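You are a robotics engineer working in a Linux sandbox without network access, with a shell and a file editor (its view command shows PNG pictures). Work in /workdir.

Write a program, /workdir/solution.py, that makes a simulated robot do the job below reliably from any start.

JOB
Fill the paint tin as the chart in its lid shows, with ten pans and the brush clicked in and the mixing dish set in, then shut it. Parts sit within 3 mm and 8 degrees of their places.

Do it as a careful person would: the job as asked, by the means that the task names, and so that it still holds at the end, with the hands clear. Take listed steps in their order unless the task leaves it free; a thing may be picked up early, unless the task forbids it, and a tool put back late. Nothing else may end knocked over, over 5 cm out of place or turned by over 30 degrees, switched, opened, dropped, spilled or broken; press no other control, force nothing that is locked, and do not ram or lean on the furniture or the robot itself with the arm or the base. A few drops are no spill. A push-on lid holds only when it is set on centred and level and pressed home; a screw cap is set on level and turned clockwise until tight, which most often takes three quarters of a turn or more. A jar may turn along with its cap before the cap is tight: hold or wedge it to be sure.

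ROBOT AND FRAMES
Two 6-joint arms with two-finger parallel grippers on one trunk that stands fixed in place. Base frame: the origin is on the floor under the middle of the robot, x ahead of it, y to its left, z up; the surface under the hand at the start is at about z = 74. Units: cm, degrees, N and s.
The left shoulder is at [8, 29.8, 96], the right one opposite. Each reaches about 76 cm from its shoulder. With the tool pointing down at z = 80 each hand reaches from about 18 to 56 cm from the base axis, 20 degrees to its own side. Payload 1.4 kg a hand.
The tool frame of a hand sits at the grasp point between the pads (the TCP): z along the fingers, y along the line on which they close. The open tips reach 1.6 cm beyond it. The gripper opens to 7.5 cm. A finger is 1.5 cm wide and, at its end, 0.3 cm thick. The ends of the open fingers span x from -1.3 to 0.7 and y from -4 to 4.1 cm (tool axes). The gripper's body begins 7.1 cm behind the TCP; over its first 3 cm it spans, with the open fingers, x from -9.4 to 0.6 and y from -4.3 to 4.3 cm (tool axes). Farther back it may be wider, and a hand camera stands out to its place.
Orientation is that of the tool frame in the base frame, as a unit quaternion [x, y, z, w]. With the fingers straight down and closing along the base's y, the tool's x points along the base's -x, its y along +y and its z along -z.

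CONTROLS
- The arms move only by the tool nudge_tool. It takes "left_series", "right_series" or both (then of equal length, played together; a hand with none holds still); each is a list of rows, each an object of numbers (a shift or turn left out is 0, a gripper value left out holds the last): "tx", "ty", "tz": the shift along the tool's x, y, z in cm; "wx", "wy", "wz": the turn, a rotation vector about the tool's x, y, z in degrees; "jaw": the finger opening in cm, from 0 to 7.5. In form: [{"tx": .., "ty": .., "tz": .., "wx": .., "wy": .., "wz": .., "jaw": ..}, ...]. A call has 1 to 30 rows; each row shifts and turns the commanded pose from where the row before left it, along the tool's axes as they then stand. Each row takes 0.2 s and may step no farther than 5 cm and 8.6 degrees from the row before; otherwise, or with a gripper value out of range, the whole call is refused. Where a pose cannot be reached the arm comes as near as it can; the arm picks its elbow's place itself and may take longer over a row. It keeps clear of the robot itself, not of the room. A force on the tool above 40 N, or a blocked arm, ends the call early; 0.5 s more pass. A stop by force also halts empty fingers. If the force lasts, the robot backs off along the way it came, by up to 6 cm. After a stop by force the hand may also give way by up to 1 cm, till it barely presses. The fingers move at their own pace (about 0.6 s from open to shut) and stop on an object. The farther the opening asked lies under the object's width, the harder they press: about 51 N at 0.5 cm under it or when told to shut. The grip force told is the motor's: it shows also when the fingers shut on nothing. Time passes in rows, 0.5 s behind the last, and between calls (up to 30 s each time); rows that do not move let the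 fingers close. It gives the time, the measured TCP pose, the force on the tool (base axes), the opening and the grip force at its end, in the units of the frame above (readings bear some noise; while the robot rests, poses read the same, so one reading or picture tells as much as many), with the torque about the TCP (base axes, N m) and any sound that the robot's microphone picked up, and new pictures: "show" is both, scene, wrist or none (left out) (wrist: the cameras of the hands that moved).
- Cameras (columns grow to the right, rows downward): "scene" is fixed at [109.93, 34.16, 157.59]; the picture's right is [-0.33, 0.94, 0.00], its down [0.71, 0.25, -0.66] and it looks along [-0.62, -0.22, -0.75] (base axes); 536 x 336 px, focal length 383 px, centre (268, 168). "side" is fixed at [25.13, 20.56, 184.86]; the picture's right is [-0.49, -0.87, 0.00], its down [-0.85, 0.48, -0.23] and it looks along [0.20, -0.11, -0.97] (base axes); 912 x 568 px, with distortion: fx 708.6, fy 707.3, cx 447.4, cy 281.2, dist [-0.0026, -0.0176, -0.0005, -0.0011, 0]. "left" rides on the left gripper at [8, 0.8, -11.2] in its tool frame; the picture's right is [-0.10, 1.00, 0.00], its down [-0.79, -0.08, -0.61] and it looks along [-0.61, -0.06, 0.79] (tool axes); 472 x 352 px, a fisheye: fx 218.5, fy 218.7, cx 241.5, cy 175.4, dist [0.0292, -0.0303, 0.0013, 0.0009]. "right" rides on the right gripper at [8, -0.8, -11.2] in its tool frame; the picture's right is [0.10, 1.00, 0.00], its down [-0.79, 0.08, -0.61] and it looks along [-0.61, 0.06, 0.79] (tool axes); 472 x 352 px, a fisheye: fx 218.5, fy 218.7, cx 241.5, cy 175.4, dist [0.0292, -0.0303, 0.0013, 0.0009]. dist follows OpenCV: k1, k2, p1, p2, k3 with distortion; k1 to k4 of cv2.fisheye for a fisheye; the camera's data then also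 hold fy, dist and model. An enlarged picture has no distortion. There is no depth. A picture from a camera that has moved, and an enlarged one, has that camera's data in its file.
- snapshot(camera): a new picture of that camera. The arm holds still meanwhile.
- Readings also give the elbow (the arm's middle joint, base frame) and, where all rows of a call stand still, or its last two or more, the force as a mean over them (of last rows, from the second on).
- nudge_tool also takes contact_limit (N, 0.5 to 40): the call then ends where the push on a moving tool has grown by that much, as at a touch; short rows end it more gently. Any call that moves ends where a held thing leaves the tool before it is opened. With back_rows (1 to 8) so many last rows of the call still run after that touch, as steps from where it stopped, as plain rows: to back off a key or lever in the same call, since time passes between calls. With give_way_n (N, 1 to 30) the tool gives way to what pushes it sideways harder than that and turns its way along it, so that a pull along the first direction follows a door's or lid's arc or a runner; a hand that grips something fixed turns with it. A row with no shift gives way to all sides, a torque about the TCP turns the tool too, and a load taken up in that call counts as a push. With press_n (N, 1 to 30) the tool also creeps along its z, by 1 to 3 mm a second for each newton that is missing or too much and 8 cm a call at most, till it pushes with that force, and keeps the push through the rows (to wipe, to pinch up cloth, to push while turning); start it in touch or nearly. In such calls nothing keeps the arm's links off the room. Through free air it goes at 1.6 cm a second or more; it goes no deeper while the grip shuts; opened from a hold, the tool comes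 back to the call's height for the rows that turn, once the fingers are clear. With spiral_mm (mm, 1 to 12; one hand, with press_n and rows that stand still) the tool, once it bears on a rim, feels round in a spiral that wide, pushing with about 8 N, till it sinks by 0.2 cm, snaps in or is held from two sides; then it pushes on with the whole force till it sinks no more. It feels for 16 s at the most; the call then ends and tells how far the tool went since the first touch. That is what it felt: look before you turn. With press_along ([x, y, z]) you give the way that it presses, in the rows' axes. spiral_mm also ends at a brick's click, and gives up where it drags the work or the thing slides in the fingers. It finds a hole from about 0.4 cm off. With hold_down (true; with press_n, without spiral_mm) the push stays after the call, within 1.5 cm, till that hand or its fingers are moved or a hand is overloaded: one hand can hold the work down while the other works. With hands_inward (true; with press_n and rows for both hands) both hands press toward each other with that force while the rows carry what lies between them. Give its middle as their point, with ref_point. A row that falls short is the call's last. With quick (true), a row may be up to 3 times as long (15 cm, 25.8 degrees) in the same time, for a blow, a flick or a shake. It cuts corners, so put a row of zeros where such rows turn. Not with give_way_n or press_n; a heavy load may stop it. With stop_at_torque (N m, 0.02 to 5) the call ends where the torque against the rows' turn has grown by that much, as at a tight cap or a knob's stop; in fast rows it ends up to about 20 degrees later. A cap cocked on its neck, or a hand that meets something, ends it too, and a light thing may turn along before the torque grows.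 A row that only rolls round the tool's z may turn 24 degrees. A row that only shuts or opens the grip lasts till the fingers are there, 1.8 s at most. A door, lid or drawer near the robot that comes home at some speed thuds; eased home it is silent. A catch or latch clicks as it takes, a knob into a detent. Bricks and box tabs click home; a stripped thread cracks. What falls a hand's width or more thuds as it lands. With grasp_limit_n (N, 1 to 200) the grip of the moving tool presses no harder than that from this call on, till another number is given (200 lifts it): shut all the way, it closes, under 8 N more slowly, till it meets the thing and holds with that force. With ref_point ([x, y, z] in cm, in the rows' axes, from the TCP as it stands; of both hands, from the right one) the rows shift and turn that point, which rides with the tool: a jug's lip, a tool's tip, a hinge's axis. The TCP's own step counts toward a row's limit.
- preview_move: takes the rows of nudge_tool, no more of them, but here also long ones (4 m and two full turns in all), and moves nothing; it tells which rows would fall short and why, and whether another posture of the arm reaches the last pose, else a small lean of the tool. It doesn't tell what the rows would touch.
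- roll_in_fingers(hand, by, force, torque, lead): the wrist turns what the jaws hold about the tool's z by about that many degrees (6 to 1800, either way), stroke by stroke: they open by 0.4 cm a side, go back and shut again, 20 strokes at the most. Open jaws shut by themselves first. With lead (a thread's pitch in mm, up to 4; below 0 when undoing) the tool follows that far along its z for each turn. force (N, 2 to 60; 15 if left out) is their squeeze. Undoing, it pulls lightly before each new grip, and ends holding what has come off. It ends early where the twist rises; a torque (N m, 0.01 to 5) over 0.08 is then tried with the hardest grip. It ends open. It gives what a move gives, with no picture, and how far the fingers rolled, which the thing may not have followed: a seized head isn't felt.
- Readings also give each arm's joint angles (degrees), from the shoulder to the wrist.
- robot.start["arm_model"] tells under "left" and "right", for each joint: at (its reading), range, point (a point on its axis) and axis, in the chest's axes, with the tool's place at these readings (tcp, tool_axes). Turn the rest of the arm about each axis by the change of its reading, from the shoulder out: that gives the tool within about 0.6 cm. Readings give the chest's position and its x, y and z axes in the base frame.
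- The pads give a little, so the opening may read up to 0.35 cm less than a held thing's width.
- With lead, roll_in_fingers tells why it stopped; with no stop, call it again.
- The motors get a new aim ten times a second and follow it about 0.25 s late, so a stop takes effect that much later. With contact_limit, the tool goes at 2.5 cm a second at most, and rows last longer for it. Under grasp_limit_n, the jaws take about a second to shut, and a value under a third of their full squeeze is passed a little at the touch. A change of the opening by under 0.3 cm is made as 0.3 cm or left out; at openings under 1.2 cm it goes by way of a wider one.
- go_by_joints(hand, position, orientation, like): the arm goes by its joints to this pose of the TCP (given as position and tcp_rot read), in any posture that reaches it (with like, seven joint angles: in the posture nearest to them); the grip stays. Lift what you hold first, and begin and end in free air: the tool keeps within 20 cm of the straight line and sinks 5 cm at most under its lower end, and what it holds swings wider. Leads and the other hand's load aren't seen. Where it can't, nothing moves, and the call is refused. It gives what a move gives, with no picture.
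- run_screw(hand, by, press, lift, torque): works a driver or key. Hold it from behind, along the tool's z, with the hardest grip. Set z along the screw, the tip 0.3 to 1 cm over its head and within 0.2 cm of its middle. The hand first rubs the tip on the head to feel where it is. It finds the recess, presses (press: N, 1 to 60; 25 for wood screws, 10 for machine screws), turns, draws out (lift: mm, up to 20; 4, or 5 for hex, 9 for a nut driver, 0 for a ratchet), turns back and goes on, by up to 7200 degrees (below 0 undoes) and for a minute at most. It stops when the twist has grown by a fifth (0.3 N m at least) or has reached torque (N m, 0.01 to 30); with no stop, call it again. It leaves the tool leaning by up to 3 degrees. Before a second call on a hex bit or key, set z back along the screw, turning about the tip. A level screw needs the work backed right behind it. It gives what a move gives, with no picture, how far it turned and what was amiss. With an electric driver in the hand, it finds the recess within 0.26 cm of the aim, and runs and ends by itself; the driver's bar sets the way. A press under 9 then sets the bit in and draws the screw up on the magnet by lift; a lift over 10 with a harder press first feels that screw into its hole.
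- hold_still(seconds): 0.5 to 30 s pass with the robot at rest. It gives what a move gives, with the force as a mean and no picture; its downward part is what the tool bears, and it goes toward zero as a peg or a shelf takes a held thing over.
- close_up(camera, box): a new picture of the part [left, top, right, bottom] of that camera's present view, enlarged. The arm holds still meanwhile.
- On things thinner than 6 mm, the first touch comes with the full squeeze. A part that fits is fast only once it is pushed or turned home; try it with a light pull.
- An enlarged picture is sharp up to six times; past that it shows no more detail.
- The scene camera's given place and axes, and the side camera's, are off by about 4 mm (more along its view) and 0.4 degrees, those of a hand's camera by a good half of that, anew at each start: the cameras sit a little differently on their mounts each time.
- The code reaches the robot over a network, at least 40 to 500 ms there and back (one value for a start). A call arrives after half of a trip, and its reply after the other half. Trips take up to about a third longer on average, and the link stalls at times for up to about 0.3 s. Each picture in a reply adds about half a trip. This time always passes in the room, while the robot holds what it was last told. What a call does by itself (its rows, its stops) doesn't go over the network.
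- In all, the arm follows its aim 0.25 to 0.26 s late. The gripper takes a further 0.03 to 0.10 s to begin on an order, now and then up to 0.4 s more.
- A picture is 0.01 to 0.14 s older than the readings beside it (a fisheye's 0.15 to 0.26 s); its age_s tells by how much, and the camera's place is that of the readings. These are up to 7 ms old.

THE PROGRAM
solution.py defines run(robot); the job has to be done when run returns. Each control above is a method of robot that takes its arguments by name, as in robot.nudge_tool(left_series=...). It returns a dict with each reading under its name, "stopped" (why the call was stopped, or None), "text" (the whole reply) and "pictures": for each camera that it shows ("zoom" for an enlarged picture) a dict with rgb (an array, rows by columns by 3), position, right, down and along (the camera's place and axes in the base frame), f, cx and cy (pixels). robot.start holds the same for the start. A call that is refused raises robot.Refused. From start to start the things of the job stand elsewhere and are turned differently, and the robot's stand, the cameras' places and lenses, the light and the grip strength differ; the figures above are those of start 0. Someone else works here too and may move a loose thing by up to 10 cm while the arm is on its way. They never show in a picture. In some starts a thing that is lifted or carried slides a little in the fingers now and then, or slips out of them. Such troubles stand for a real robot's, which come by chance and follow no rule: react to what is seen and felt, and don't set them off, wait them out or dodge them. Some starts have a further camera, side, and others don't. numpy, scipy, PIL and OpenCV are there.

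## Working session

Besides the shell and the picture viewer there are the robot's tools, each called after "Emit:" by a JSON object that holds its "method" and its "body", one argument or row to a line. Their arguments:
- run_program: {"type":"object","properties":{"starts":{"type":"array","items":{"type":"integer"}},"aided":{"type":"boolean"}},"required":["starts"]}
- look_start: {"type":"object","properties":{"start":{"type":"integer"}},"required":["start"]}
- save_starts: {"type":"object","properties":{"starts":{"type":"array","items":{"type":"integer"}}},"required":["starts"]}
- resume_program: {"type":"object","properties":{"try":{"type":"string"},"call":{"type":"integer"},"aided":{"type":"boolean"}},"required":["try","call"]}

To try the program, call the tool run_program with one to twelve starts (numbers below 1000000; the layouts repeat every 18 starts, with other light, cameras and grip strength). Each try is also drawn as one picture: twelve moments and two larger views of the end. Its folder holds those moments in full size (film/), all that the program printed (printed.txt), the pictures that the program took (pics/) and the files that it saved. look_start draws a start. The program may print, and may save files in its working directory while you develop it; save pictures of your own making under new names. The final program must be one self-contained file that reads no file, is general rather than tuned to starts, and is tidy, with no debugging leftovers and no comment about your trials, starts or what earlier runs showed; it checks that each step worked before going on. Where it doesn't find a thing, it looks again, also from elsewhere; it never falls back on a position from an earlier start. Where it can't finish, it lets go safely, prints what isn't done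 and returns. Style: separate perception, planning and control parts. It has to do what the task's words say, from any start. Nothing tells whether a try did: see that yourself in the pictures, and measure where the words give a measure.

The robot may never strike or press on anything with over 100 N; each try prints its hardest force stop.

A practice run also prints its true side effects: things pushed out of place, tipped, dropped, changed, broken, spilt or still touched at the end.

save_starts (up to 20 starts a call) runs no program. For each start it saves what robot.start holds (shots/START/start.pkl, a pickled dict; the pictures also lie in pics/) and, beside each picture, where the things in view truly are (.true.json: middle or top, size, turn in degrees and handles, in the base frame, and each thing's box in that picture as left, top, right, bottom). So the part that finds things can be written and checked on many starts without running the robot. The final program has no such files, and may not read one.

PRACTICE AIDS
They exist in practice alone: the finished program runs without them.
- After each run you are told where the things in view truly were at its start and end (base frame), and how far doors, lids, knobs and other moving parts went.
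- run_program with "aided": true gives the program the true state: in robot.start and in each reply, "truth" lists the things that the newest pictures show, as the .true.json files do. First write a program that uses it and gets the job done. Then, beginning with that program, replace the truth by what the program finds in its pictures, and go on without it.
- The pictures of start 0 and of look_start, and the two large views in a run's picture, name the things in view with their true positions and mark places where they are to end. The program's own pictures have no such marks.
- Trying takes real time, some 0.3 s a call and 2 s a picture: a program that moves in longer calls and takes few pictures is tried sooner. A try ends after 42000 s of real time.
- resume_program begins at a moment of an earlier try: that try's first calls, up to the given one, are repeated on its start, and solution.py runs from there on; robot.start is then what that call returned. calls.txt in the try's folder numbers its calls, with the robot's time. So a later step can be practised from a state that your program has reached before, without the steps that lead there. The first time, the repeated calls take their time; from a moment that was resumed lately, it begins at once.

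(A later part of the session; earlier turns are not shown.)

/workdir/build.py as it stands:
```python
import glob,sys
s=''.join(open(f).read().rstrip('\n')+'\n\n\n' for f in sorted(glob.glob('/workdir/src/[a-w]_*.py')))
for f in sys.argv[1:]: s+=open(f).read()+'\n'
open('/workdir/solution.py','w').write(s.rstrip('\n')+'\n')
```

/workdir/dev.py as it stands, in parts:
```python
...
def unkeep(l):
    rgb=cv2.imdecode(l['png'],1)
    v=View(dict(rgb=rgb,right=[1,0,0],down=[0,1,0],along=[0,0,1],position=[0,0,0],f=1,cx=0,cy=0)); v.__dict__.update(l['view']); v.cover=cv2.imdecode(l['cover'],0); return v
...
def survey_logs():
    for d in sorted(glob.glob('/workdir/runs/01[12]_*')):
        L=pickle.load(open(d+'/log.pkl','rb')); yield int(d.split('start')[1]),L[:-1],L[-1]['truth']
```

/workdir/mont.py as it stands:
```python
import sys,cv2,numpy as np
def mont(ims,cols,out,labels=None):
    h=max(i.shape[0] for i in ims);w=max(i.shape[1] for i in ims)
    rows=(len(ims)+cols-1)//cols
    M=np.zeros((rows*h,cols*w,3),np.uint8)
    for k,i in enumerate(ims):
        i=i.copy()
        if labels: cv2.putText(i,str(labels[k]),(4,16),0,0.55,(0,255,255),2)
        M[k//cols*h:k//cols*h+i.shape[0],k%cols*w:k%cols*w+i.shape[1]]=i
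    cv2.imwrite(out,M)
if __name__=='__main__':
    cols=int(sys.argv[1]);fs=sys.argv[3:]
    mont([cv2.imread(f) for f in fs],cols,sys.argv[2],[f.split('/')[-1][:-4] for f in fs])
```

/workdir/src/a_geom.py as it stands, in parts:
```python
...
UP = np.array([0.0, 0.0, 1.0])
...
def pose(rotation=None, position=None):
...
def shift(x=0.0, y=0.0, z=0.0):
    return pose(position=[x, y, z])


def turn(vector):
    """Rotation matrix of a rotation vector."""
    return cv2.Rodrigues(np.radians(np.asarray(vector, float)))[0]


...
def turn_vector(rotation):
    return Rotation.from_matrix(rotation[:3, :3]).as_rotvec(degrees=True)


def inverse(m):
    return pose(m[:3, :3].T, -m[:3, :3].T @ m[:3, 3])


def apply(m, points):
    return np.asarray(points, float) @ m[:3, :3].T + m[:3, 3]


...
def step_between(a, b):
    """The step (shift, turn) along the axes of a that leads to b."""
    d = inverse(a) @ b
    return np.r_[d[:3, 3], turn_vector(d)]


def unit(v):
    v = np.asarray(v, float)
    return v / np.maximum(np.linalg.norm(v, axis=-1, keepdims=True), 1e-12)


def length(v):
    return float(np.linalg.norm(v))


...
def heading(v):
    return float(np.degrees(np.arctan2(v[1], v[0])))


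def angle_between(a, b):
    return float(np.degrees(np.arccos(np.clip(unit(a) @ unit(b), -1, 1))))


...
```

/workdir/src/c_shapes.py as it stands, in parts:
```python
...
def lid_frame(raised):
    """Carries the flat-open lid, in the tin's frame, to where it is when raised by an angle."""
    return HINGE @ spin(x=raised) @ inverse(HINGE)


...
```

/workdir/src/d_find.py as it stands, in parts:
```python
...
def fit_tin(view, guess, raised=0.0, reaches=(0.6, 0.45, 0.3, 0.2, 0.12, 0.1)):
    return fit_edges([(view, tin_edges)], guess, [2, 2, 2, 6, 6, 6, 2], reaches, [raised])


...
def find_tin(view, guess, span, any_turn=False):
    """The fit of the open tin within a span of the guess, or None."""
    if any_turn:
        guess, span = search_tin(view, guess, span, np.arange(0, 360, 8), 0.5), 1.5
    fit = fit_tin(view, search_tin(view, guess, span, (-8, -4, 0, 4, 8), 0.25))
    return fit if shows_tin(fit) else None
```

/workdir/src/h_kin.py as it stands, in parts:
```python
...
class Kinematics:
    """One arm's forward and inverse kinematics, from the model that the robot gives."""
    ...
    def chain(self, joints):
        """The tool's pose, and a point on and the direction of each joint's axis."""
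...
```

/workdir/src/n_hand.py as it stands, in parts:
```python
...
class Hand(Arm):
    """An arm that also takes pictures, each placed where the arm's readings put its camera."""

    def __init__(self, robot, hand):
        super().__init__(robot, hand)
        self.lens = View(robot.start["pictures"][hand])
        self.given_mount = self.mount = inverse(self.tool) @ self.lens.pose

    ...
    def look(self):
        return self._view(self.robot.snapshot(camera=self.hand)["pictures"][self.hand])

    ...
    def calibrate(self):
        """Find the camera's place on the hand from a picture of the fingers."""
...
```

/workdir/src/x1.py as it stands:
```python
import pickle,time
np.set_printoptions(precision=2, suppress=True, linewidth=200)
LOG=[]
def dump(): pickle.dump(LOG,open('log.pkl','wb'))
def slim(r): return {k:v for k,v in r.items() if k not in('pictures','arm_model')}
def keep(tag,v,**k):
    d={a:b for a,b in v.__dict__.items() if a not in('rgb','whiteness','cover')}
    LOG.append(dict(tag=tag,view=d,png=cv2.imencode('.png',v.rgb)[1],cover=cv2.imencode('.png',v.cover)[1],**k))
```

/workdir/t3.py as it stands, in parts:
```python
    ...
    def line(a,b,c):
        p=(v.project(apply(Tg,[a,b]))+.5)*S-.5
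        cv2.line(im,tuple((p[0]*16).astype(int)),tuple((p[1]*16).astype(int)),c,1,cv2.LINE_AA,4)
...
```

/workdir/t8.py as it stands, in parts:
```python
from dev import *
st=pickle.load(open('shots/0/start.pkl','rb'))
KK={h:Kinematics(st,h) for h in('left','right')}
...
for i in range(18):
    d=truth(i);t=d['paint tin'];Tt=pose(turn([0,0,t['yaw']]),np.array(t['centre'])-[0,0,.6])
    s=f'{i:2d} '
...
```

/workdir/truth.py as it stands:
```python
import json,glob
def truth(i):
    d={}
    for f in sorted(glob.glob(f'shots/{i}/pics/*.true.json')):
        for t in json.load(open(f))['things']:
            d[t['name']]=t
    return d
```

View /workdir/v/m.png

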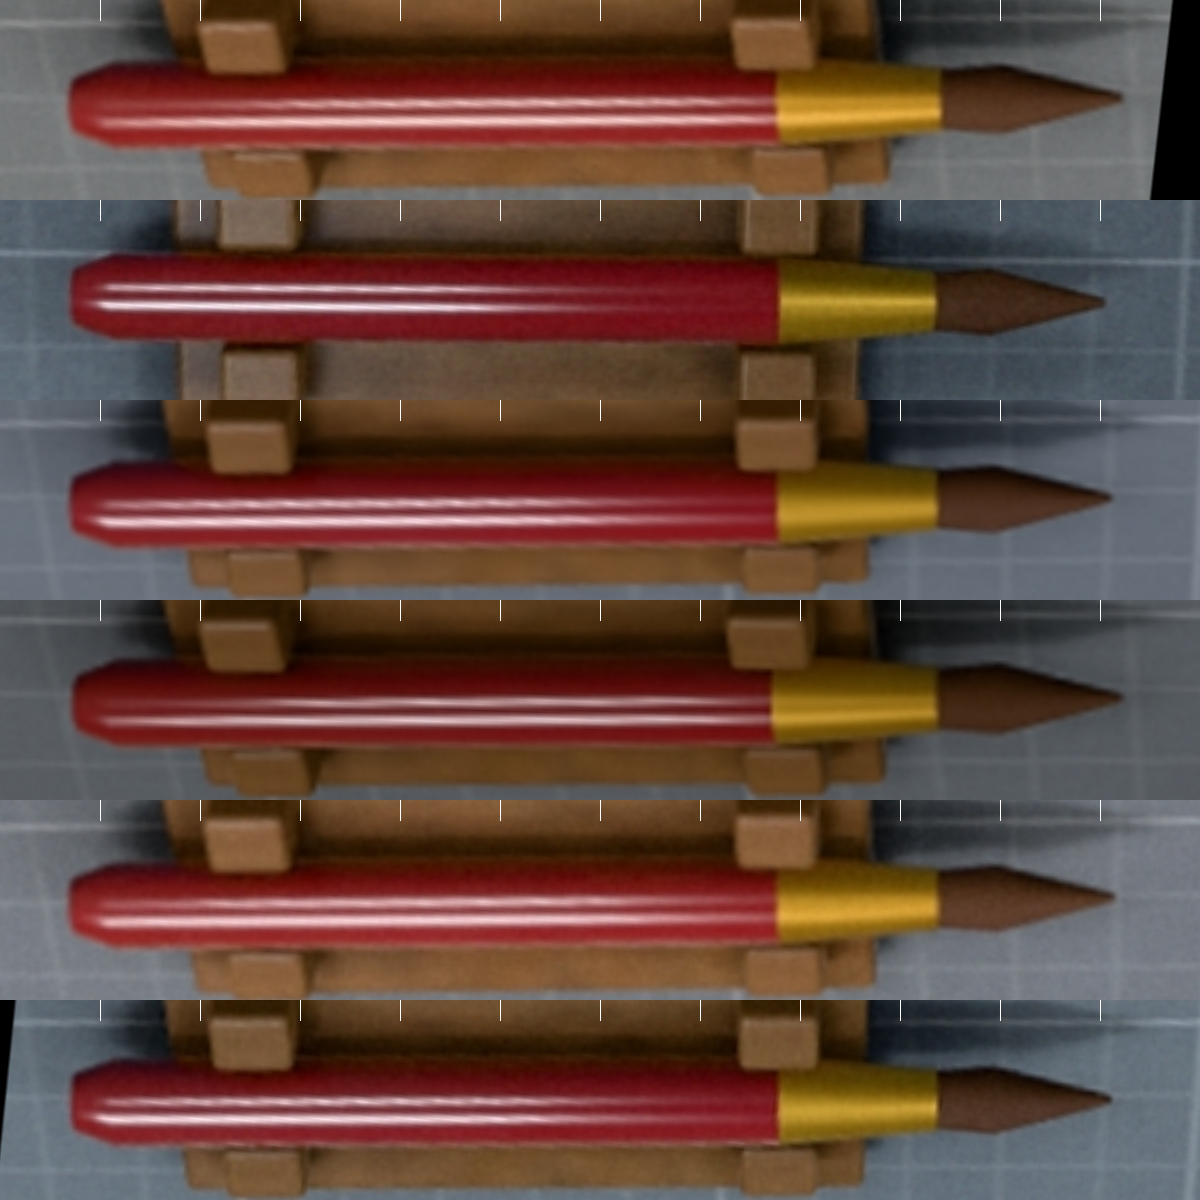

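```bash
cd /workdir; cat > t16.py <<'E'
from dev import *
st=pickle.load(open('shots/0/start.pkl','rb'))
print(st['arm_model']['left'])
for h in('left','right'):
    k=Kinematics(st,h); q=np.array([0,0,90,90,90,0.])
    T,p,a=k.chain(q); print(T); print(np.c_[p,a]); print(k.low,k.high)
for s in range(18):
    T=truth(s); print(s,' '.join(f"{n.split()[0][:3]}{np.round(t['centre'][:2]).astype(int).tolist()}".replace(' ','') for n,t in T.items() if ('pan' in n or 'dish' in n or 'pocket' in n or n=='paint tin') and n[:4] not in('whit','grey')))
E
python3 t16.py; cat t8.py
```

```text
{'at': [5.89, 0.13, 0.0, 101.29, 78.61, 90.09, 5.59], 'range': [[-148.0, 173.0], [-88.0, 118.0], [0.0, 0.0], [2.0, 175.0], [-88.0, 88.0], [2.0, 178.0], [-118.0, 118.0]], 'point': [[6.0, 30.0, -4.09], [7.99, 29.79, 0.0], [7.99, 29.79, 0.0], [8.05, 29.79, 26.4], [33.12, 27.2, 27.43], [37.04, 26.8, 20.03], [33.11, 27.21, 16.5]], 'axis': [[0.0, 0.0, -1.0], [0.1026, 0.9947, 0.0], [0.0, 0.0, 0.0], [0.1026, 0.9947, 0.0], [0.1026, 0.9947, 0.0], [0.9947, -0.1026, -0.0006], [0.0004, -0.0017, 1.0]], 'slides': [False, False, False, False, False, False, False], 'tcp': [28.71, 27.26, 3.4], 'tool_axes': [[-1.0, 0.0052, 0.0004], [0.0052, 1.0, 0.0017], [-0.0004, 0.0017, -1.0]]}
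[[ -1.     -0.     -0.     28.109]
 [ -0.      1.      0.     30.018]
 [  0.      0.     -1.    104.348]
 [  0.      0.      0.      1.   ]]
[[  6.008  30.002  91.89    0.      0.     -1.   ]
 [  8.009  29.999  95.98   -0.      1.      0.   ]
 [  8.009  30.005 122.38   -0.      1.     -0.   ]
 [ 32.509  30.011 128.38   -0.      1.      0.   ]
 [ 36.454  30.017 120.982   1.      0.     -0.   ]
 [ 32.504  30.014 117.45    0.     -0.      1.   ]]
[-148.  -88.    2.  -88.    2. -118.] [173. 118. 175.  88. 178. 118.]
[[ -1.     -0.001  -0.     28.137]
 [ -0.001   1.      0.    -29.991]
 [  0.      0.     -1.    104.354]
 [  0.      0.      0.      1.   ]]
[[  6.032 -29.998  91.89    0.      0.      1.   ]
 [  8.028 -29.995  95.98   -0.      1.      0.   ]
 [  8.036 -29.993 122.38   -0.      1.     -0.   ]
 [ 32.53  -29.983 128.384  -0.      1.     -0.   ]
 [ 36.485 -29.981 120.98   -1.     -0.     -0.   ]
 [ 32.533 -29.992 117.452   0.      0.     -1.   ]]
[-148.  -88.    2.  -88.    2. -118.] [173. 118. 175.  88. 178. 118.]
0 pai[44,14] mix[67,16] yel[64,33] ora[59,-4] red[47,38] pin[42,-15] pur[52,34] blu[50,-8] tea[54,-26] gre[69,26] bro[67,2] bla[50,48] poc[64,45]
1 pai[31,27] mix[16,65] yel[33,53] ora[52,25] red[11,46] pin[52,6] pur[15,56] blu[44,12] tea[67,26] gre[12,52] bro[55,38] bla[20,56] poc[25,64]
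2 pai[44,6] mix[56,48] yel[54,39] ora[60,-17] red[63,24] pin[35,-11] pur[40,38] blu[46,-30] tea[57,-10] gre[69,11] bro[54,-34] bla[47,43] poc[64,40]
3 pai[41,19] mix[58,46] yel[49,52] ora[53,-21] red[62,22] pin[41,-8] pur[62,27] blu[46,-4] tea[62,-20] gre[51,42] bro[62,-10] bla[45,46] poc[64,50]
4 pai[52,13] mix[63,28] yel[53,43] ora[56,-31] red[67,17] pin[43,-9] pur[43,42] blu[40,-14] tea[66,-13] gre[47,44] bro[57,-8] bla[60,50] poc[63,42]
5 pai[40,10] mix[56,48] yel[58,43] ora[60,0] red[56,33] pin[48,-32] pur[48,42] blu[41,-11] tea[62,-8] gre[48,34] bro[57,-23] bla[42,38] poc[64,40]
6 pai[42,12] mix[49,42] yel[54,19] ora[65,-14] red[41,38] pin[40,-12] pur[58,45] blu[45,-17] tea[61,-5] gre[59,22] bro[61,-30] bla[58,33] poc[64,40]
7 pai[45,7] mix[48,37] yel[55,46] ora[56,7] red[68,30] pin[47,-16] pur[61,13] blu[44,-10] tea[55,-10] gre[55,22] bro[58,-6] bla[40,39] poc[64,40]
8 pai[47,9] mix[72,24] yel[54,24] ora[72,-10] red[57,37] pin[48,-16] pur[52,40] blu[49,-26] tea[58,-24] gre[45,36] bro[65,-26] bla[64,33] poc[69,35]
9 pai[53,9] mix[40,35] yel[64,16] ora[60,-9] red[51,40] pin[42,-6] pur[53,45] blu[43,-20] tea[60,-28] gre[58,21] bro[62,-23] bla[66,33] poc[63,42]
10 pai[43,14] mix[43,27] yel[42,37] ora[56,5] red[57,14] pin[43,-3] pur[55,20] blu[47,1] tea[61,-19] gre[59,50] bro[59,-3] bla[45,42] poc[64,45]
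11 pai[39,-7] mix[55,43] yel[68,17] ora[64,-5] red[51,34] pin[42,-23] pur[55,5] blu[51,-35] tea[63,-28] gre[40,27] bro[61,-38] bla[64,8] poc[64,35]
12 pai[44,10] mix[54,28] yel[38,38] ora[58,-8] red[56,46] pin[52,-8] pur[49,50] blu[42,-5] tea[62,-24] gre[44,30] bro[67,-7] bla[47,26] poc[63,45]
13 pai[48,9] mix[67,28] yel[40,34] ora[62,-10] red[54,47] pin[42,-25] pur[50,34] blu[41,-14] tea[66,2] gre[57,39] bro[64,-17] bla[49,44] poc[64,41]
14 pai[51,9] mix[64,20] yel[61,29] ora[62,-4] red[55,48] pin[42,-10] pur[42,24] blu[51,-18] tea[61,-10] gre[48,38] bro[65,-23] bla[43,34] poc[64,40]
15 pai[48,7] mix[48,28] yel[58,32] ora[60,-29] red[51,41] pin[38,1] pur[42,42] blu[47,-30] tea[68,-11] gre[41,33] bro[62,-4] bla[56,41] poc[64,40]
16 pai[48,2] mix[48,25] yel[56,38] ora[58,-10] red[42,30] pin[48,-14] pur[41,21] blu[41,-20] tea[55,-21] gre[50,34] bro[56,-35] bla[41,25] poc[64,35]
17 pai[48,12] mix[65,25] yel[53,40] ora[54,-17] red[40,41] pin[41,-2] pur[52,47] blu[46,-7] tea[61,-7] gre[49,40] bro[66,-2] bla[49,34] poc[64,45]
from dev import *
st=pickle.load(open('shots/0/start.pkl','rb'))
KK={h:Kinematics(st,h) for h in('left','right')}
def ok(K,T):
    az=heading(T[:3,3]-K.shoulder); s=K.axes[0][2]
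    q=K.solve(T,[az*s,45,75,50,90,0])
    if q is None: return None
    q[5]=wrap(q[5])
    return q if K.margin(q)>4 and q[2]>33 else None
def mintilt(h,F,hgt):
    for tilt in (10,0,20,-10,25,30,35,40,-20,-30):
        for flip in (0,180):
            T=F@spin(z=flip)@pose(hand_turn(0,tilt),[0,0,hgt])@shift(z=-1.6)
            if ok(KK[h],T) is not None and ok(KK[h],shift(z=2)@T) is not None: return tilt
    return None
fm=lambda t:' --' if t is None else f'{t:3d}'
for i in range(18):
    d=truth(i);t=d['paint tin'];Tt=pose(turn([0,0,t['yaw']]),np.array(t['centre'])-[0,0,.6])
    s=f'{i:2d} '
    for h in KK:
        s+=h[0].upper()+':'+''.join(fm(mintilt(h,Tt@shift(x,y),.7)) for x,y in CELLS)+' dish'+fm(mintilt(h,Tt@shift(5.8,0),.7))+' br'+fm(mintilt(h,Tt@shift(-3.3,0),.7))+' | '
    far=[]
    for k,v in d.items():
        if k in('paint tin','paint tin lid','grey work mat','brush rest','white paint pan','grey paint pan'): continue
        F=pose(turn([0,0,v['yaw']]),v['centre'])
        r=[mintilt(h,F@spin(z=a),0) for a in (0,90) for h in KK]
        if 'pan' in k and r[0] is None and r[1] is None or 'dish' in k or 'brush' in k: far.append(k.split()[0][:4]+str([x for x in r[:2] if x is not None])+str([x for x in r[2:] if x is not None]))
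    print(s,' '.join(far))
```

```bash
cd /workdir; cat > t17.py <<'E'
from dev import *
ims=[]
for s,L,tr in survey_logs():
    for l in L:
        if l['tag']=='zoom' and l['name']=='paint tin' and s in (18,20,23,26,28,29):
            v=unkeep(l); ims.append(v.rgb[:,:,::-1].copy())
print(tr['paint tin'],tr['paint tin lid'],tr['brush rest'])
mont(ims[:6],3,'v/m.png')
E
python3 t17.py; grep -E "land|hover|^in|^\[" runs/010_start9/printed.txt | cut -c1-200 | head -30
```

```text
{'name': 'paint tin', 'centre': [48.5, 12.0, 75.4], 'size': [17.8, 11.8, 1.3], 'yaw': -90.0, 'tilt': 0, 'foot_top_z': [74.8, 76.1]} {'name': 'paint tin lid', 'centre': [60.3, 12.0, 75.4], 'moves': 'turns', 'axis': [0.0, 1.0, 0.0], 'pivot': [54.4, 12.0, 76.1], 'now': 180.0, 'shut_open': [0.0, 180.0]} {'name': 'brush rest', 'centre': [64.2, 46.0, 75.4], 'size': [7.0, 3.2, 1.2], 'yaw': -90.0, 'tilt': 0, 'foot_top_z': [74.8, 76.0]}
land [ 0.07  0.07  0.42 -0.32 -0.29  0.12] err [ 0.02  0.21 -0.23 -0.07  0.4   0.23]
land [-0.21 -0.49  0.6  -0.    0.09 -0.26] err [-0.15  0.27  0.13  0.17  0.09 -0.03]
land [ 0.08 -0.09 -0.13 -0.1  -0.05  0.28] err [ 0.15 -0.13  0.13 -0.17 -0.31  0.21]
land [ 0.1   0.44 -0.62  0.53  0.15 -0.05] err [-0.01 -0.03 -0.09  0.22  0.31 -0.14]
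land [-0.13  0.34 -0.79  0.44 -0.12 -0.16] err [ 0.19  0.04  0.05 -0.08  0.03 -0.05]
land [-0.03 -0.3  -0.11 -0.39  0.03  0.03] err [ 0.36 -0.04  0.28 -0.16 -0.78  0.11]
land [-0.05  0.07 -0.1   0.28  0.03  0.15] err [-0.07  0.05 -0.01  0.06  0.24  0.18]
land [ 0.08 -0.31  0.53 -0.44 -0.06  0.18] err [-0.05 -0.09  0.03 -0.14 -0.2   0.09]
[-0.03  0.5  -0.63  0.37 -0.05  0.19] [ 0.01 -0.    0.65 -0.26  0.08  0.2 ]
hover rel [ 0.04  0.1   0.52 -0.37  0.21 -0.13] tin 0.99 [53.12  8.29 75.49] F [-3.   1.1  0.4] []
[-0.06 -0.91  0.83 -0.47 -0.14 -0.23] [ 0.01  0.08  1.2   0.44 -0.39 -0.16]
[ 0.03 -0.28  0.27 -0.33 -0.16  0.17] [ 0.11  0.03  0.91  0.17 -0.3   0.14]
[-0.01 -0.07  0.44 -0.36  0.01 -0.31] [-0.05 -0.03  0.67  0.05  0.01 -0.29]
[-0.12 -0.49  0.21 -0.33  0.1   0.02] [-0.02  0.25  1.12  0.58 -0.22  0.17]
[-0.02 -0.34  0.45 -0.35 -0.03  0.1 ] [-0.    0.02  0.89  0.17 -0.14  0.13]
[ 0.18 -0.1  -0.28 -0.09 -0.07  0.15] [ 0.27  0.12  1.01  0.35 -0.31 -0.01]
[ 0.01  0.53 -0.36  0.23 -0.12 -0.14] [ 0.   -0.09  0.52 -0.37  0.1  -0.17]
hover rel [-0.05 -0.1   0.51 -0.44  0.04 -0.16] tin 1.0 [53.17  8.27 75.47] F [-3.7  1.8  1.7] []
[0, 0] [ 0.16 -0.4  -0.21  0.59  0.06  0.24]
in rel [-0.06  0.05  0.16  0.09  0.01  0.11] tin 1.0 [53.1   8.16 75.4 ] F [-5.   1.2  5.3] []
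[0, 0] [ 0.11 -0.54 -0.06  0.08 -0.03  0.07]
in rel [-0.04  0.04  0.17  0.29 -0.29 -0.21] tin 1.0 [53.18  8.   75.42] F [-0.4 -0.7  4.7] []
[0.15, 0] [ 0.18 -0.71 -0.18  0.08 -0.05  0.09]
in rel [ 0.42  0.22  0.4   0.65 -0.47  0.02] tin 0.99 [53.2   8.01 75.43] F [-1.   0.5  5.2] []
[-0.15, 0] [ 0.03 -0.79  0.07 -0.12  0.09  0.07]
in rel [-0.04  0.31  0.35  0.74 -0.48  0.19] tin 1.0 [53.19  8.01 75.41] F [-0.5 -0.4  6. ] []
[0, 0.15] [-0.06 -0.52 -0.08  0.36 -0.24 -0.02]
in rel [-0.03  0.04  0.14  0.04 -0.38 -0.36] tin 1.0 [53.37  8.01 75.44] F [-3.2  0.4  3.8] []
[0, -0.15] [-0.14 -0.39  0.02  0.51 -0.23 -0.21]
in rel [-0.05  0.01  0.03 -0.3  -0.06  0.26] tin 1.0 [53.21  8.11 75.41] F [-7.6  3.6  3. ] ['heard: snap']
```

View /workdir/v/m.png

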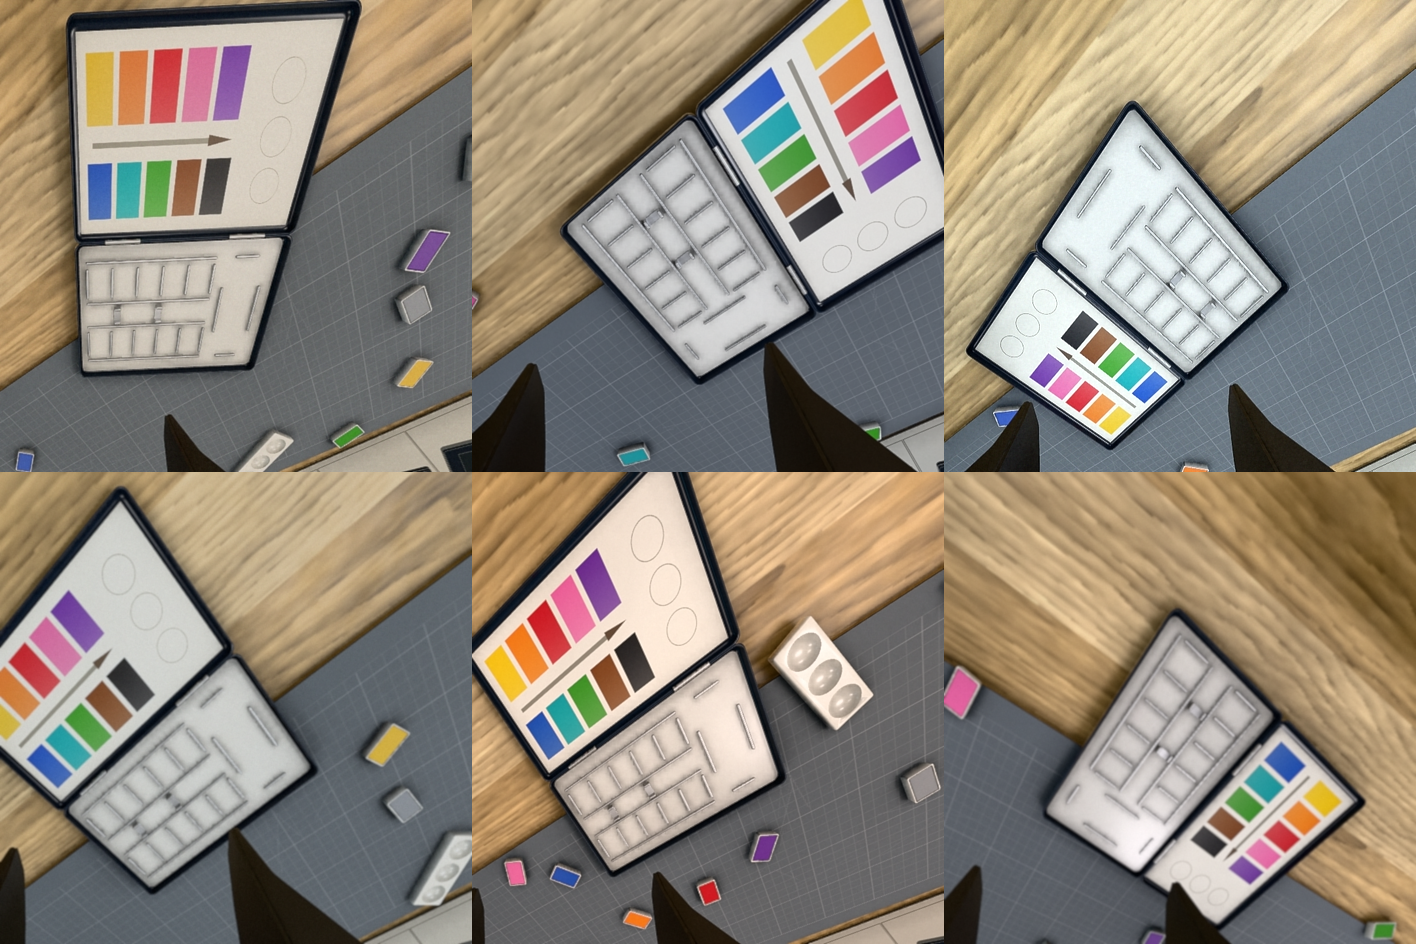

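```bash
cd /workdir; cat > src/h_kin.py <<'E'
# =============================================================================
# Planning: the arm's kinematics
# =============================================================================

MOVING_JOINTS = [0, 1, 3, 4, 5, 6]
SQUARE_POSTURE = np.array([0.0, 0.0, 90.0, 90.0, 90.0, 0.0])
DOWN = np.diag([-1.0, 1.0, -1.0])
LEAST_BEND = 19.0


def hand_turn(yaw, tilt=0.0):
    """The tool pointing down, turned about the vertical, its tips swung away from its camera."""
    return turn([0, 0, yaw]) @ turn([0, -tilt, 0]) @ DOWN


class Kinematics:
    """One arm's forward and inverse kinematics, from the model that the robot gives.

    The joints are: swivel, shoulder, elbow, wrist pitch, wrist yaw and roll.
    """

    def __init__(self, start, hand):
        model = start["arm_model"][hand]
        chest = pose(np.array(start["chest axes"]).T, start["chest position"])
        self.home = np.array(model["at"])[MOVING_JOINTS]
        self.low, self.high = np.array(model["range"])[MOVING_JOINTS].T
        self.points = apply(chest, np.array(model["point"])[MOVING_JOINTS])
        self.axes = unit(np.array(model["axis"])[MOVING_JOINTS] @ chest[:3, :3].T)
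        u, _, vt = np.linalg.svd(np.array(model["tool_axes"]).T)
        self.tool = chest @ pose(u @ vt, model["tcp"])

        tool, points, axes = self.chain(SQUARE_POSTURE)
        self.shoulder = np.r_[points[0, :2], points[1, 2]]
        self.facing = heading(points[3] - points[0])
        ahead = turn([0, 0, self.facing])[:, 0]
        wrist = np.r_[points[5, :2], points[4, 2]]
        self.wrist = apply(inverse(tool), wrist)
        self.offset = (points[1] - points[0]) @ ahead
        self.links = [length(b - a) for a, b in zip(points[1:4], [*points[2:4], wrist])]
        self.straight = 90.0 - angle_between(points[3] - points[2], UP)
        self.signs = np.sign([axes[0, 2], axes[4] @ ahead, axes[5] @ tool[:3, 2]])

    def chain(self, joints):
        """The tool's pose, and a point on and the direction of each joint's axis."""
        rotation, offset = np.eye(3), np.zeros(3)
        points, axes = np.empty((6, 3)), np.empty((6, 3))
        for i in range(6):
            points[i], axes[i] = rotation @ self.points[i] + offset, rotation @ self.axes[i]
            rotation = rotation @ turn(self.axes[i] * (joints[i] - self.home[i]))
            offset = points[i] - rotation @ self.points[i]
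        return pose(rotation, offset) @ self.tool, points, axes

    def forward(self, joints):
        return self.chain(joints)[0]

    def jacobian(self, joints, point=None):
        """The shift of the TCP, or of a given point, per degree of each joint."""
        tool, points, axes = self.chain(joints)
        return np.radians(np.cross(axes, (tool[:3, 3] if point is None else point) - points)).T

    def solve(self, tools):
        """The joints, elbow up, for one pose or many; too far a pose gives a straight arm."""
        tools = np.asarray(tools)
        wrist = tools[..., :3, :3] @ self.wrist + tools[..., :3, 3] - self.shoulder
        swivel = np.arctan2(wrist[..., 1], wrist[..., 0])

        def in_plane(v):
            c, s = np.cos(swivel), np.sin(swivel)
            return v[..., 0] * c + v[..., 1] * s, v[..., 1] * c - v[..., 0] * s, v[..., 2]

        out, side, up = in_plane(tools[..., :3, 2])
        pitch, yaw = np.arctan2(out, up) % (2 * np.pi), np.arcsin(np.clip(side, -1, 1))
        out, side, up = in_plane(tools[..., :3, 1])
        roll = np.arctan2(up * np.sin(pitch) - out * np.cos(pitch),
                          side * np.cos(yaw) - (out * np.sin(pitch) + up * np.cos(pitch)) * np.sin(yaw))
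        upper, fore, hand = self.links
        out = np.hypot(wrist[..., 0], wrist[..., 1]) - self.offset - hand * np.sin(pitch)
        up = wrist[..., 2] - hand * np.cos(pitch)
        bend = np.arccos(np.clip((out ** 2 + up ** 2 - upper ** 2 - fore ** 2) / (2 * upper * fore), -1, 1))
        lift = np.arctan2(out, up) - np.arctan2(fore * np.sin(bend), upper + fore * np.cos(bend))
        swivel, lift, bend, pitch, yaw, roll = np.degrees([swivel, lift, bend, pitch, yaw, roll])
        elbow = bend + self.straight
        return np.stack([self.signs[0] * (swivel - self.facing), lift, elbow, pitch - lift - elbow,
                         90.0 + self.signs[1] * yaw, self.signs[2] * roll], -1)

    def strain(self, tools):
        """A cost for poses near the arm's limits; infinite for those beyond them."""
        joints = self.solve(tools)
        margin = np.minimum(joints - self.low, self.high - joints).min(-1)
        elbow = joints[..., 2]
        cost = np.maximum(10.0 - margin, 0.0) / 4 + (np.maximum(42.0 - elbow, 0.0) / 12) ** 2
        return np.where((margin > 3.0) & (elbow > LEAST_BEND), cost, np.inf)
E
cat > src/m_arm.py <<'E'
# =============================================================================
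# Control: one arm
# =============================================================================

ROW_SHIFT, ROW_TURN, CALL_ROWS = 4.5, 8.0, 30

# Per joint: how far friction keeps it from its aim (degrees) and its stiffness (N cm a degree).
PLAY = np.array([0.4, 1.15, 0.65, 0.8, 0.8, 0.6])
STIFFNESS = np.array([140.0, 140.0, 140.0, 17.5, 17.5, 17.5])


def line_between(a, b, shift_step, turn_step=ROW_TURN):
    """Poses from a (left out) to b, on a straight line."""
    run, swing = b[:3, 3] - a[:3, 3], turn_vector(a[:3, :3].T @ b[:3, :3])
    count = max(1, int(np.ceil(max(length(run) / shift_step, length(swing) / turn_step))))
    return [pose(a[:3, :3] @ turn(swing * t), a[:3, 3] + run * t)
            for t in np.arange(1, count + 1) / count]


class Arm:
    """Moves one arm through absolute poses and keeps its newest readings."""

    def __init__(self, robot, side):
        self.robot, self.side = robot, side
        self.kin = Kinematics(robot.start, side)
        self.sounds = []
        self._note(robot.start)
        self.command = self.tool.copy()
        self.rest = self.tool.copy()
        self.lag, self.landings = np.zeros(6), 0

    def _note(self, reply):
        side = self.side
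        self.reply = reply
        self.tool = pose(Rotation.from_quat(reply[side + "_tcp_rot"]).as_matrix(), reply[side + "_position"])
        self.jaw = reply[side + "_grip_width"]
        self.force = np.array(reply[side + "_contact_force"])
        self.sounds += [line for line in reply.get("text", "").splitlines() if line.startswith("heard")]

    @property
    def joints(self):
        return self.kin.solve(self.tool)

    def heard(self, *words):
        """Whether one of these sounds was picked up since this was last asked."""
        sounds, self.sounds = " ".join(self.sounds), []
        return any(word in sounds for word in words)

    def play(self, poses, jaw=None, **options):
        """Command the poses, a row each. False if the robot stopped early."""
        rows, last = [], self.command
        for target in poses:
            for m in line_between(last, target, ROW_SHIFT):
                row = dict(zip(("tx", "ty", "tz", "wx", "wy", "wz"), map(float, step_between(last, m))))
                rows.append(row if jaw is None else {**row, "jaw": float(jaw)})
                last = m
        for first in range(0, len(rows), CALL_ROWS):
            series = {self.side + "_series": rows[first:first + CALL_ROWS]}
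            self._note(self.robot.nudge_tool(**series, **options))
            if self.reply["stopped"]:
                self.command = self.tool.copy()
                return False
        self.command = last
        return True

    def play_joints(self, path, **options):
        return self.play([self.kin.forward(joints) for joints in path], **options)

    def glide(self, target, step=3.5, **options):
        return self.play(line_between(self.command, target, step) + [target], **options)

    def grip(self, jaw, **options):
        return self.play([self.command], jaw=jaw, **options)

    def travel(self, target, **options):
        """Go through free air to a pose: by the joints, but at evenly changing height."""
        start, end = self.kin.solve([self.command, target])
        run = length(target[:3, 3] - self.command[:3, 3])
        count = int(np.ceil(max(run / 3.2, np.abs(end - start).max() / 6.5, 1)))
        path = []
        for t in np.arange(1, count) / count:
            path.append(self.kin.forward(start + t * (end - start)))
            path[-1][2, 3] = self.command[2, 3] + t * (target[2, 3] - self.command[2, 3])
        arrived = self.play(path + [target] * 2, **options)
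        self.resync()
        return arrived

    def resync(self):
        """Name the commanded pose outright, so that the rows' rounding does not add up."""
        self._note(self.robot.go_by_joints(
            hand=self.side, position=self.command[:3, 3].tolist(),
            orientation=Rotation.from_matrix(self.command[:3, :3]).as_quat().tolist(),
            like=np.insert(self.kin.solve(self.command), 2, 0.0).tolist()))
        self.landings = min(self.landings, 1)

    def land(self, target, rise, **options):
        """Come down onto a pose so that each joint arrives from one side, its friction made up for."""
        goal, above = self.kin.solve([target, shift(z=rise) @ target])
        jacobian = self.kin.jacobian(goal)
        way = np.array([1.0, -1.0, -1.0, 1.0, -np.sign(jacobian[:, 0] @ jacobian[:, 4]) or 1.0, 1.0])
        lead = way * np.maximum((above - goal) * way, 2 * PLAY + [0.5, 1, 1, 1.5, 1.2, 1.5])
        lead[1] = above[1] - goal[1] - 2 * PLAY[1]
        end = goal - way * PLAY + self.lag
        haste = np.array([3, 1, 3, 1.5, 3, 3])
        path = [end + lead * [0, 1, 0, 0, 0, 0]] * 2 + [end + lead] * 3
        path += [end + lead * np.clip(1 - t * haste, 0, 1) for t in (1 / 3, 2 / 3, 1, 1)]
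        arrived = self.play_joints(path, **options)
        return self.joints - goal
E
cat > t16.py <<'E'
from dev import *
st=pickle.load(open('shots/3/start.pkl','rb'))
rng=np.random.default_rng(0)
for h in('left','right'):
    k=Kinematics(st,h); Q=rng.uniform([-70,-10,25,-20,30,-115],[70,70,130,80,150,115],(300,6))
    T=np.array([k.forward(q) for q in Q]); S=k.solve(T); e=np.array([step_between(t,k.forward(s)) for t,s in zip(T,S)])
    print(np.percentile(abs(S-Q),[50,90,100],axis=0),np.percentile(abs(e),[50,90,100],axis=0),k.links,k.straight,k.facing)
E
python3 t16.py
```

```text
[[0.004 0.007 0.007 0.01  0.003 0.003]
 [0.008 0.01  0.015 0.02  0.009 0.008]
 [0.059 0.03  0.052 0.045 0.024 0.069]] [[0.003 0.002 0.003 0.007 0.006 0.005]
 [0.005 0.005 0.005 0.011 0.01  0.01 ]
 [0.008 0.007 0.007 0.014 0.012 0.013]] [26.401677976977144, 25.21920696612008, 7.407935800207201] 13.75982218441034 -0.004898506827459465
[[0.012 0.002 0.004 0.013 0.003 0.001]
 [0.013 0.008 0.02  0.021 0.004 0.002]
 [0.015 0.025 0.057 0.041 0.006 0.004]] [[0.005 0.003 0.004 0.007 0.006 0.007]
 [0.01  0.008 0.008 0.012 0.011 0.012]
 [0.014 0.013 0.011 0.017 0.018 0.013]] [26.397323727984247, 25.224872645862845, 7.402251132531543] 13.779363253121304 0.015843644039735084
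```

```bash
cd /workdir; python3 - <<'E'
from dev import *
for s in range(18):
    T=truth(s); t=T['paint tin']; print(s,t['centre'],t['yaw'],t['tilt'],'lid',T['paint tin lid']['centre'],T['paint tin lid']['now'])
s=open('src/n_hand.py').read()
s=s.replace("def __init__(self, robot, hand):\n        super().__init__(robot, hand)","def __init__(self, robot, side):\n        super().__init__(robot, side)").replace('["pictures"][hand]','["pictures"][side]').replace('self.hand','self.side')
open('src/n_hand.py','w').write(s)
E
cat > e.py <<'E'
def tail(r): return [l for l in r['text'].split('\n') if not l.startswith(('left_','right_','chest','clock','left joints'))]
def run(robot):
    a=Hand(robot,'left')
    tr={t['name']:t for t in robot.start['truth']}
    t=tr['paint tin']; tin=pose(turn([0,0,t['yaw']]),np.array(t['centre'])-[0,0,.6])
    a.travel(pose(hand_turn(0,10),[30,30,90]),jaw=3.4); print(a.reply['text']); a.calibrate()
    print(robot.preview_move(left_series=[dict(tx=30,tz=5),dict(ty=-30),dict(tx=-90)]))
    print(robot.preview_move(left_series=[dict(tx=3,tz=5)]))
    def state(tag):
        r=robot.nudge_tool(left_series=[{}],show='both'); a._note(r); T={t['name']:t for t in r['truth']}
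        print(tag,T.get('paint tin lid',{}).get('now'),[T.get('paint tin',{}).get(k) for k in('centre','yaw','tilt')],a.force,a.jaw,a.sounds)
    best=None
    for flip in (0,180):
        for tilt in (0,10,20,30):
            G=shift(0,17.55,0.75)@pose(hand_turn(flip,tilt))@shift(z=-1.6)
            c=a.kin.strain([tin@lid_frame(x)@G for x in (0,20,40)]).sum()+tilt/20
            if best is None or c<best[0]: best=(c,G,flip,tilt)
    print(best[0],best[2:]); G=best[1]
    a.travel(shift(z=5)@tin@G,jaw=3.0)
    tin=find_tin(a.look(),tin,3).pose
    for k in range(6):
        dq=a.land(tin@G,2.5); a.lag-=dq/(k+1)
        f=fit_tin(a.look(),tin); tin=f.pose; e=step_between(tin@G,a.tool); print(e,f.share,f.extra)
        if abs(e[2])<.2 and abs(e[1])<.3: break
    a.grip(0,grasp_limit_n=20); state('gripped')
    C=inverse(tin)@a.command
    for x in (10,20,30,40):
        a.glide(shift(z=1.5)@tin@lid_frame(x)@C,step=.7); state(x)
    a.grip(3); state('open')
    a.glide(a.command@shift(z=-5)); state('away')
    robot.hold_still(seconds=5); state('later')
E
python3 build.py src/x1.py e.py
```

```text
0 [43.9, 14.4, 75.4] 58.0 0 lid [33.9, 20.7, 75.4] 180.0
1 [31.2, 26.7, 75.4] 45.0 0 lid [22.9, 35.0, 75.4] 180.0
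2 [44.2, 6.5, 75.4] 2.0 0 lid [43.8, 18.3, 75.4] 180.0
3 [41.1, 19.2, 75.4] -133.0 0 lid [49.8, 11.2, 75.4] 180.0Traceback (most recent call last):
  File "<stdin>", line 3, in <module>
KeyError: 'paint tin lid'
```

Emit:
{"method": "run_program", "body": {
  "starts": [9],
  "aided": true
}}

```text
start 9: the program crashed; ended at 5 s after 3 calls; force stops 0; side effects: none; picture: runs/013_start9/film.png
truly, at the start (base frame, cm): paint tin middle [52.9, 8.9, 75.4], turned 91.0 degrees; mixing dish middle [39.7, 35.2, 75.3], turned 6.0 degrees; yellow paint pan middle [64.1, 15.9, 75.3], turned -16.0 degrees; orange paint pan middle [60.0, -9.3, 75.3], turned 17.0 degrees; red paint pan middle [51.3, 40.2, 75.3], turned -154.0 degrees; pink paint pan middle [42.1, -5.8, 75.3], turned 121.0 degrees; purple paint pan middle [53.2, 45.4, 75.3], turned 10.0 degrees; blue paint pan middle [42.6, -20.1, 75.3], turned -93.0 degrees; teal paint pan middle [59.7, -28.4, 75.3], turned 67.0 degrees; green paint pan middle [58.3, 20.8, 75.3], turned 96.0 degrees; brown paint pan middle [62.5, -22.9, 75.3], turned 54.0 degrees; black paint pan middle [66.3, 32.8, 75.3], turned -140.0 degrees; pocket brush middle [62.7, 41.8, 75.8], turned -89.0 degrees; white paint pan middle [48.3, -23.4, 75.3], turned -90.0 degrees; paint tin lid middle [41.1, 8.7, 75.4], turned to 180.0 degrees (shut 0.0, open 180.0); grey paint pan middle [54.8, 29.8, 75.3], turned -79.0 degrees
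truly, at the end (base frame, cm): paint tin middle [52.9, 8.9, 75.4], turned 91.0 degrees; mixing dish middle [39.7, 35.2, 75.3], turned 6.0 degrees; yellow paint pan middle [64.1, 15.9, 75.3], turned -16.0 degrees; orange paint pan middle [60.0, -9.3, 75.3], turned 17.0 degrees; red paint pan middle [51.3, 40.2, 75.3], turned -154.0 degrees; pink paint pan middle [42.1, -5.8, 75.3], turned 121.0 degrees; purple paint pan middle [53.2, 45.4, 75.3], turned 10.0 degrees; blue paint pan middle [42.6, -20.1, 75.3], turned -93.0 degrees; teal paint pan middle [59.7, -28.4, 75.3], turned 67.0 degrees; green paint pan middle [58.3, 20.8, 75.3], turned 96.0 degrees; brown paint pan middle [62.5, -22.9, 75.3], turned 54.0 degrees; black paint pan middle [66.3, 32.8, 75.3], turned -140.0 degrees; pocket brush middle [62.7, 41.8, 75.8], turned -89.0 degrees; paint tin lid middle [41.1, 8.7, 75.4], turned to 180.0 degrees (shut 0.0, open 180.0); grey paint pan middle [54.8, 29.8, 75.3], turned -79.0 degrees; white paint pan middle [48.3, -23.4, 75.3], turned -90.0 degrees
truly, parts that move: paint tin lid turns from 0 (shut) to 180 (open) degrees: 180 at the start, 180 to 180 on the way, 180 at the end
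clock: 3.0
left_position: [30.03, 29.73, 89.95]
left_tcp_rot: [-0.002, 0.997, 0.0, 0.079]
left_contact_force: [3.5, -1.6, -0.9]
left_moment: [-0.03, 0.04, 0.09]
left_grip_width: 3.37
left_gripper_force: 0.1
left_joint angles: [0.6, -2.9, 0.0, 125.2, 48.7, 90.2, 0.8]
left_elbow: [6.71, 30.01, 122.39]
right_position: [30.3, -38.75, 95.72]
right_tcp_rot: [0.006, 1.0, 0.001, -0.009]
right_contact_force: [0.0, 0.6, -0.3]
right_moment: [-0.02, -0.04, 0.01]
right_grip_width: 7.51
right_gripper_force: 0.2
right_joint angles: [-17.0, 7.3, 0.0, 102.2, 71.5, 90.1, -16.2]
right_elbow: [11.09, -31.59, 122.2]
chest position: [-0.0, -0.01, 96.01]
chest axes: [[1.0, 0.0, 0.0], [0.0, 1.0, 0.0], [0.0, 0.0, 1.0]]
Traceback (most recent call last):
  File "solution.py", line 1095, in run
    a.travel(pose(hand_turn(0,10),[30,30,90]),jaw=3.4); print(a.reply['text']); a.calibrate()
                                                                                ~~~~~~~~~~~^^
  File "solution.py", line 1063, in calibrate
    self.given_mount = self.mount = inverse(self.tool) @ View(self.reply["pictures"][self.hand]).pose
                                                                                     ^^^^^^^^^
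AttributeError: 'Hand' object has no attribute 'hand'. Did you mean: 'land'?
```

```bash
cd /workdir; python3 - <<'E'
from dev import *
s=open('src/n_hand.py').read()
s=s.replace("def __init__(self, robot, hand):\n        super().__init__(robot, hand)","def __init__(self, robot, side):\n        super().__init__(robot, side)").replace('["pictures"][hand]','["pictures"][side]').replace('self.hand','self.side')
open('src/n_hand.py','w').write(s)
print(' | '.join(f"{s} {truth(s)['paint tin']['centre'][:2]} {truth(s)['paint tin']['yaw']:.0f}" for s in range(18)))
E
sed -i "s/ print(a.reply\['text'\]);//" e.py; python3 build.py src/x1.py e.py; grep -c "self.hand" solution.py
```

```text
0 [43.9, 14.4] 58 | 1 [31.2, 26.7] 45 | 2 [44.2, 6.5] 2 | 3 [41.1, 19.2] -133 | 4 [51.7, 12.9] -170 | 5 [39.6, 10.4] -171 | 6 [41.7, 12.4] 14 | 7 [44.6, 6.8] 87 | 8 [47.2, 9.3] 94 | 9 [52.9, 8.9] 91 | 10 [43.0, 14.1] 91 | 11 [39.3, -6.7] -5 | 12 [44.2, 9.9] 94 | 13 [47.7, 9.2] 93 | 14 [50.7, 9.1] 112 | 15 [48.5, 7.0] -90 | 16 [48.5, 2.0] -90 | 17 [48.5, 12.0] -90
0
```

Emit:
{"method": "run_program", "body": {
  "starts": [9],
  "aided": true
}}

```text
start 9: the program crashed; ended at 12 s after 8 calls; force stops 0; side effects: none; picture: runs/014_start9/film.png
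truly, at the start (base frame, cm): paint tin middle [52.9, 8.9, 75.4], turned 91.0 degrees; mixing dish middle [39.7, 35.2, 75.3], turned 6.0 degrees; yellow paint pan middle [64.1, 15.9, 75.3], turned -16.0 degrees; orange paint pan middle [60.0, -9.3, 75.3], turned 17.0 degrees; red paint pan middle [51.3, 40.2, 75.3], turned -154.0 degrees; pink paint pan middle [42.1, -5.8, 75.3], turned 121.0 degrees; purple paint pan middle [53.2, 45.4, 75.3], turned 10.0 degrees; blue paint pan middle [42.6, -20.1, 75.3], turned -93.0 degrees; teal paint pan middle [59.7, -28.4, 75.3], turned 67.0 degrees; green paint pan middle [58.3, 20.8, 75.3], turned 96.0 degrees; brown paint pan middle [62.5, -22.9, 75.3], turned 54.0 degrees; black paint pan middle [66.3, 32.8, 75.3], turned -140.0 degrees; pocket brush middle [62.7, 41.8, 75.8], turned -89.0 degrees; white paint pan middle [48.3, -23.4, 75.3], turned -90.0 degrees; paint tin lid middle [41.1, 8.7, 75.4], turned to 180.0 degrees (shut 0.0, open 180.0); grey paint pan middle [54.8, 29.8, 75.3], turned -79.0 degrees
truly, at the end (base frame, cm): paint tin middle [52.9, 8.9, 75.4], turned 91.0 degrees; mixing dish middle [39.7, 35.2, 75.3], turned 6.0 degrees; yellow paint pan middle [64.1, 15.9, 75.3], turned -16.0 degrees; orange paint pan middle [60.0, -9.3, 75.3], turned 17.0 degrees; red paint pan middle [51.3, 40.2, 75.3], turned -154.0 degrees; pink paint pan middle [42.1, -5.8, 75.3], turned 121.0 degrees; purple paint pan middle [53.2, 45.4, 75.3], turned 10.0 degrees; blue paint pan middle [42.6, -20.1, 75.3], turned -93.0 degrees; teal paint pan middle [59.7, -28.4, 75.3], turned 67.0 degrees; green paint pan middle [58.3, 20.8, 75.3], turned 96.0 degrees; brown paint pan middle [62.5, -22.9, 75.3], turned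 54.0 degrees; black paint pan middle [66.3, 32.8, 75.3], turned -140.0 degrees; pocket brush middle [62.7, 41.8, 75.8], turned -89.0 degrees; paint tin lid middle [41.1, 8.7, 75.4], turned to 180.0 degrees (shut 0.0, open 180.0); grey work mat middle [55.1, 6.5, 74.4], turned -89.0 degrees; grey paint pan middle [54.8, 29.8, 75.3], turned -79.0 degrees
truly, parts that move: paint tin lid turns from 0 (shut) to 180 (open) degrees: 180 at the start, 180 to 180 on the way, 180 at the end
[42.6, -20.1, 75.3], 'size': [1.9, 3.0, 1.0], 'yaw': -93.0, 'tilt': 0, 'foot_top_z': [74.8, 75.8]}, {'name': 'teal paint pan', 'centre': [59.7, -28.4, 75.3], 'size': [1.9, 3.0, 1.0], 'yaw': 67.0, 'tilt': 0, 'foot_top_z': [74.8, 75.8]}, {'name': 'green paint pan', 'centre': [58.3, 20.8, 75.3], 'size': [1.9, 3.0, 1.0], 'yaw': 96.0, 'tilt': 0, 'foot_top_z': [74.8, 75.8]}, {'name': 'brown paint pan', 'centre': [62.5, -22.9, 75.3], 'size': [1.9, 3.0, 1.0], 'yaw': 54.0, 'tilt': 0, 'foot_top_z': [74.8, 75.8]}, {'name': 'black paint pan', 'centre': [66.3, 32.8, 75.3], 'size': [1.9, 3.0, 1.0], 'yaw': -140.0, 'tilt': 0, 'foot_top_z': [74.8, 75.8]}, {'name': 'pocket brush', 'centre': [62.7, 41.8, 75.8], 'size': [10.4, 0.9, 0.9], 'yaw': -89.0, 'tilt': 0, 'foot_top_z': [75.4, 76.3]}, {'name': 'paint tin lid', 'centre': [41.1, 8.7, 75.4], 'moves': 'turns', 'axis': [0.01, -1.0, 0.0], 'pivot': [47.0, 8.8, 76.1], 'now': 180.0, 'shut_open': [0.0, 180.0]}, {'name': 'grey paint pan', 'centre': [54.8, 29.8, 75.3], 'size': [1.9, 3.0, 1.0], 'yaw': -79.0, 'tilt': 0, 'foot_top_z': [74.8, 75.8]}, {'name': 'white paint pan', 'centre': [48.3, -23.4, 75.3], 'size': [1.9, 3.0, 1.0], 'yaw': -90.0, 'tilt': 0, 'foot_top_z': [74.8, 75.8]}], 'pictures': {}}
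inf (0, 0)
Traceback (most recent call last):
  File "solution.py", line 1108, in run
    a.travel(shift(z=5)@tin@G,jaw=3.0)
    ~~~~~~~~^^^^^^^^^^^^^^^^^^^^^^^^^^
  File "solution.py", line 1006, in travel
    self.resync()
    ~~~~~~~~~~~^^
  File "solution.py", line 1011, in resync
    self._note(self.robot.go_by_joints(
               ~~~~~~~~~~~~~~~~~~~~~~~^
Refused: it found no way there; nothing moved
```

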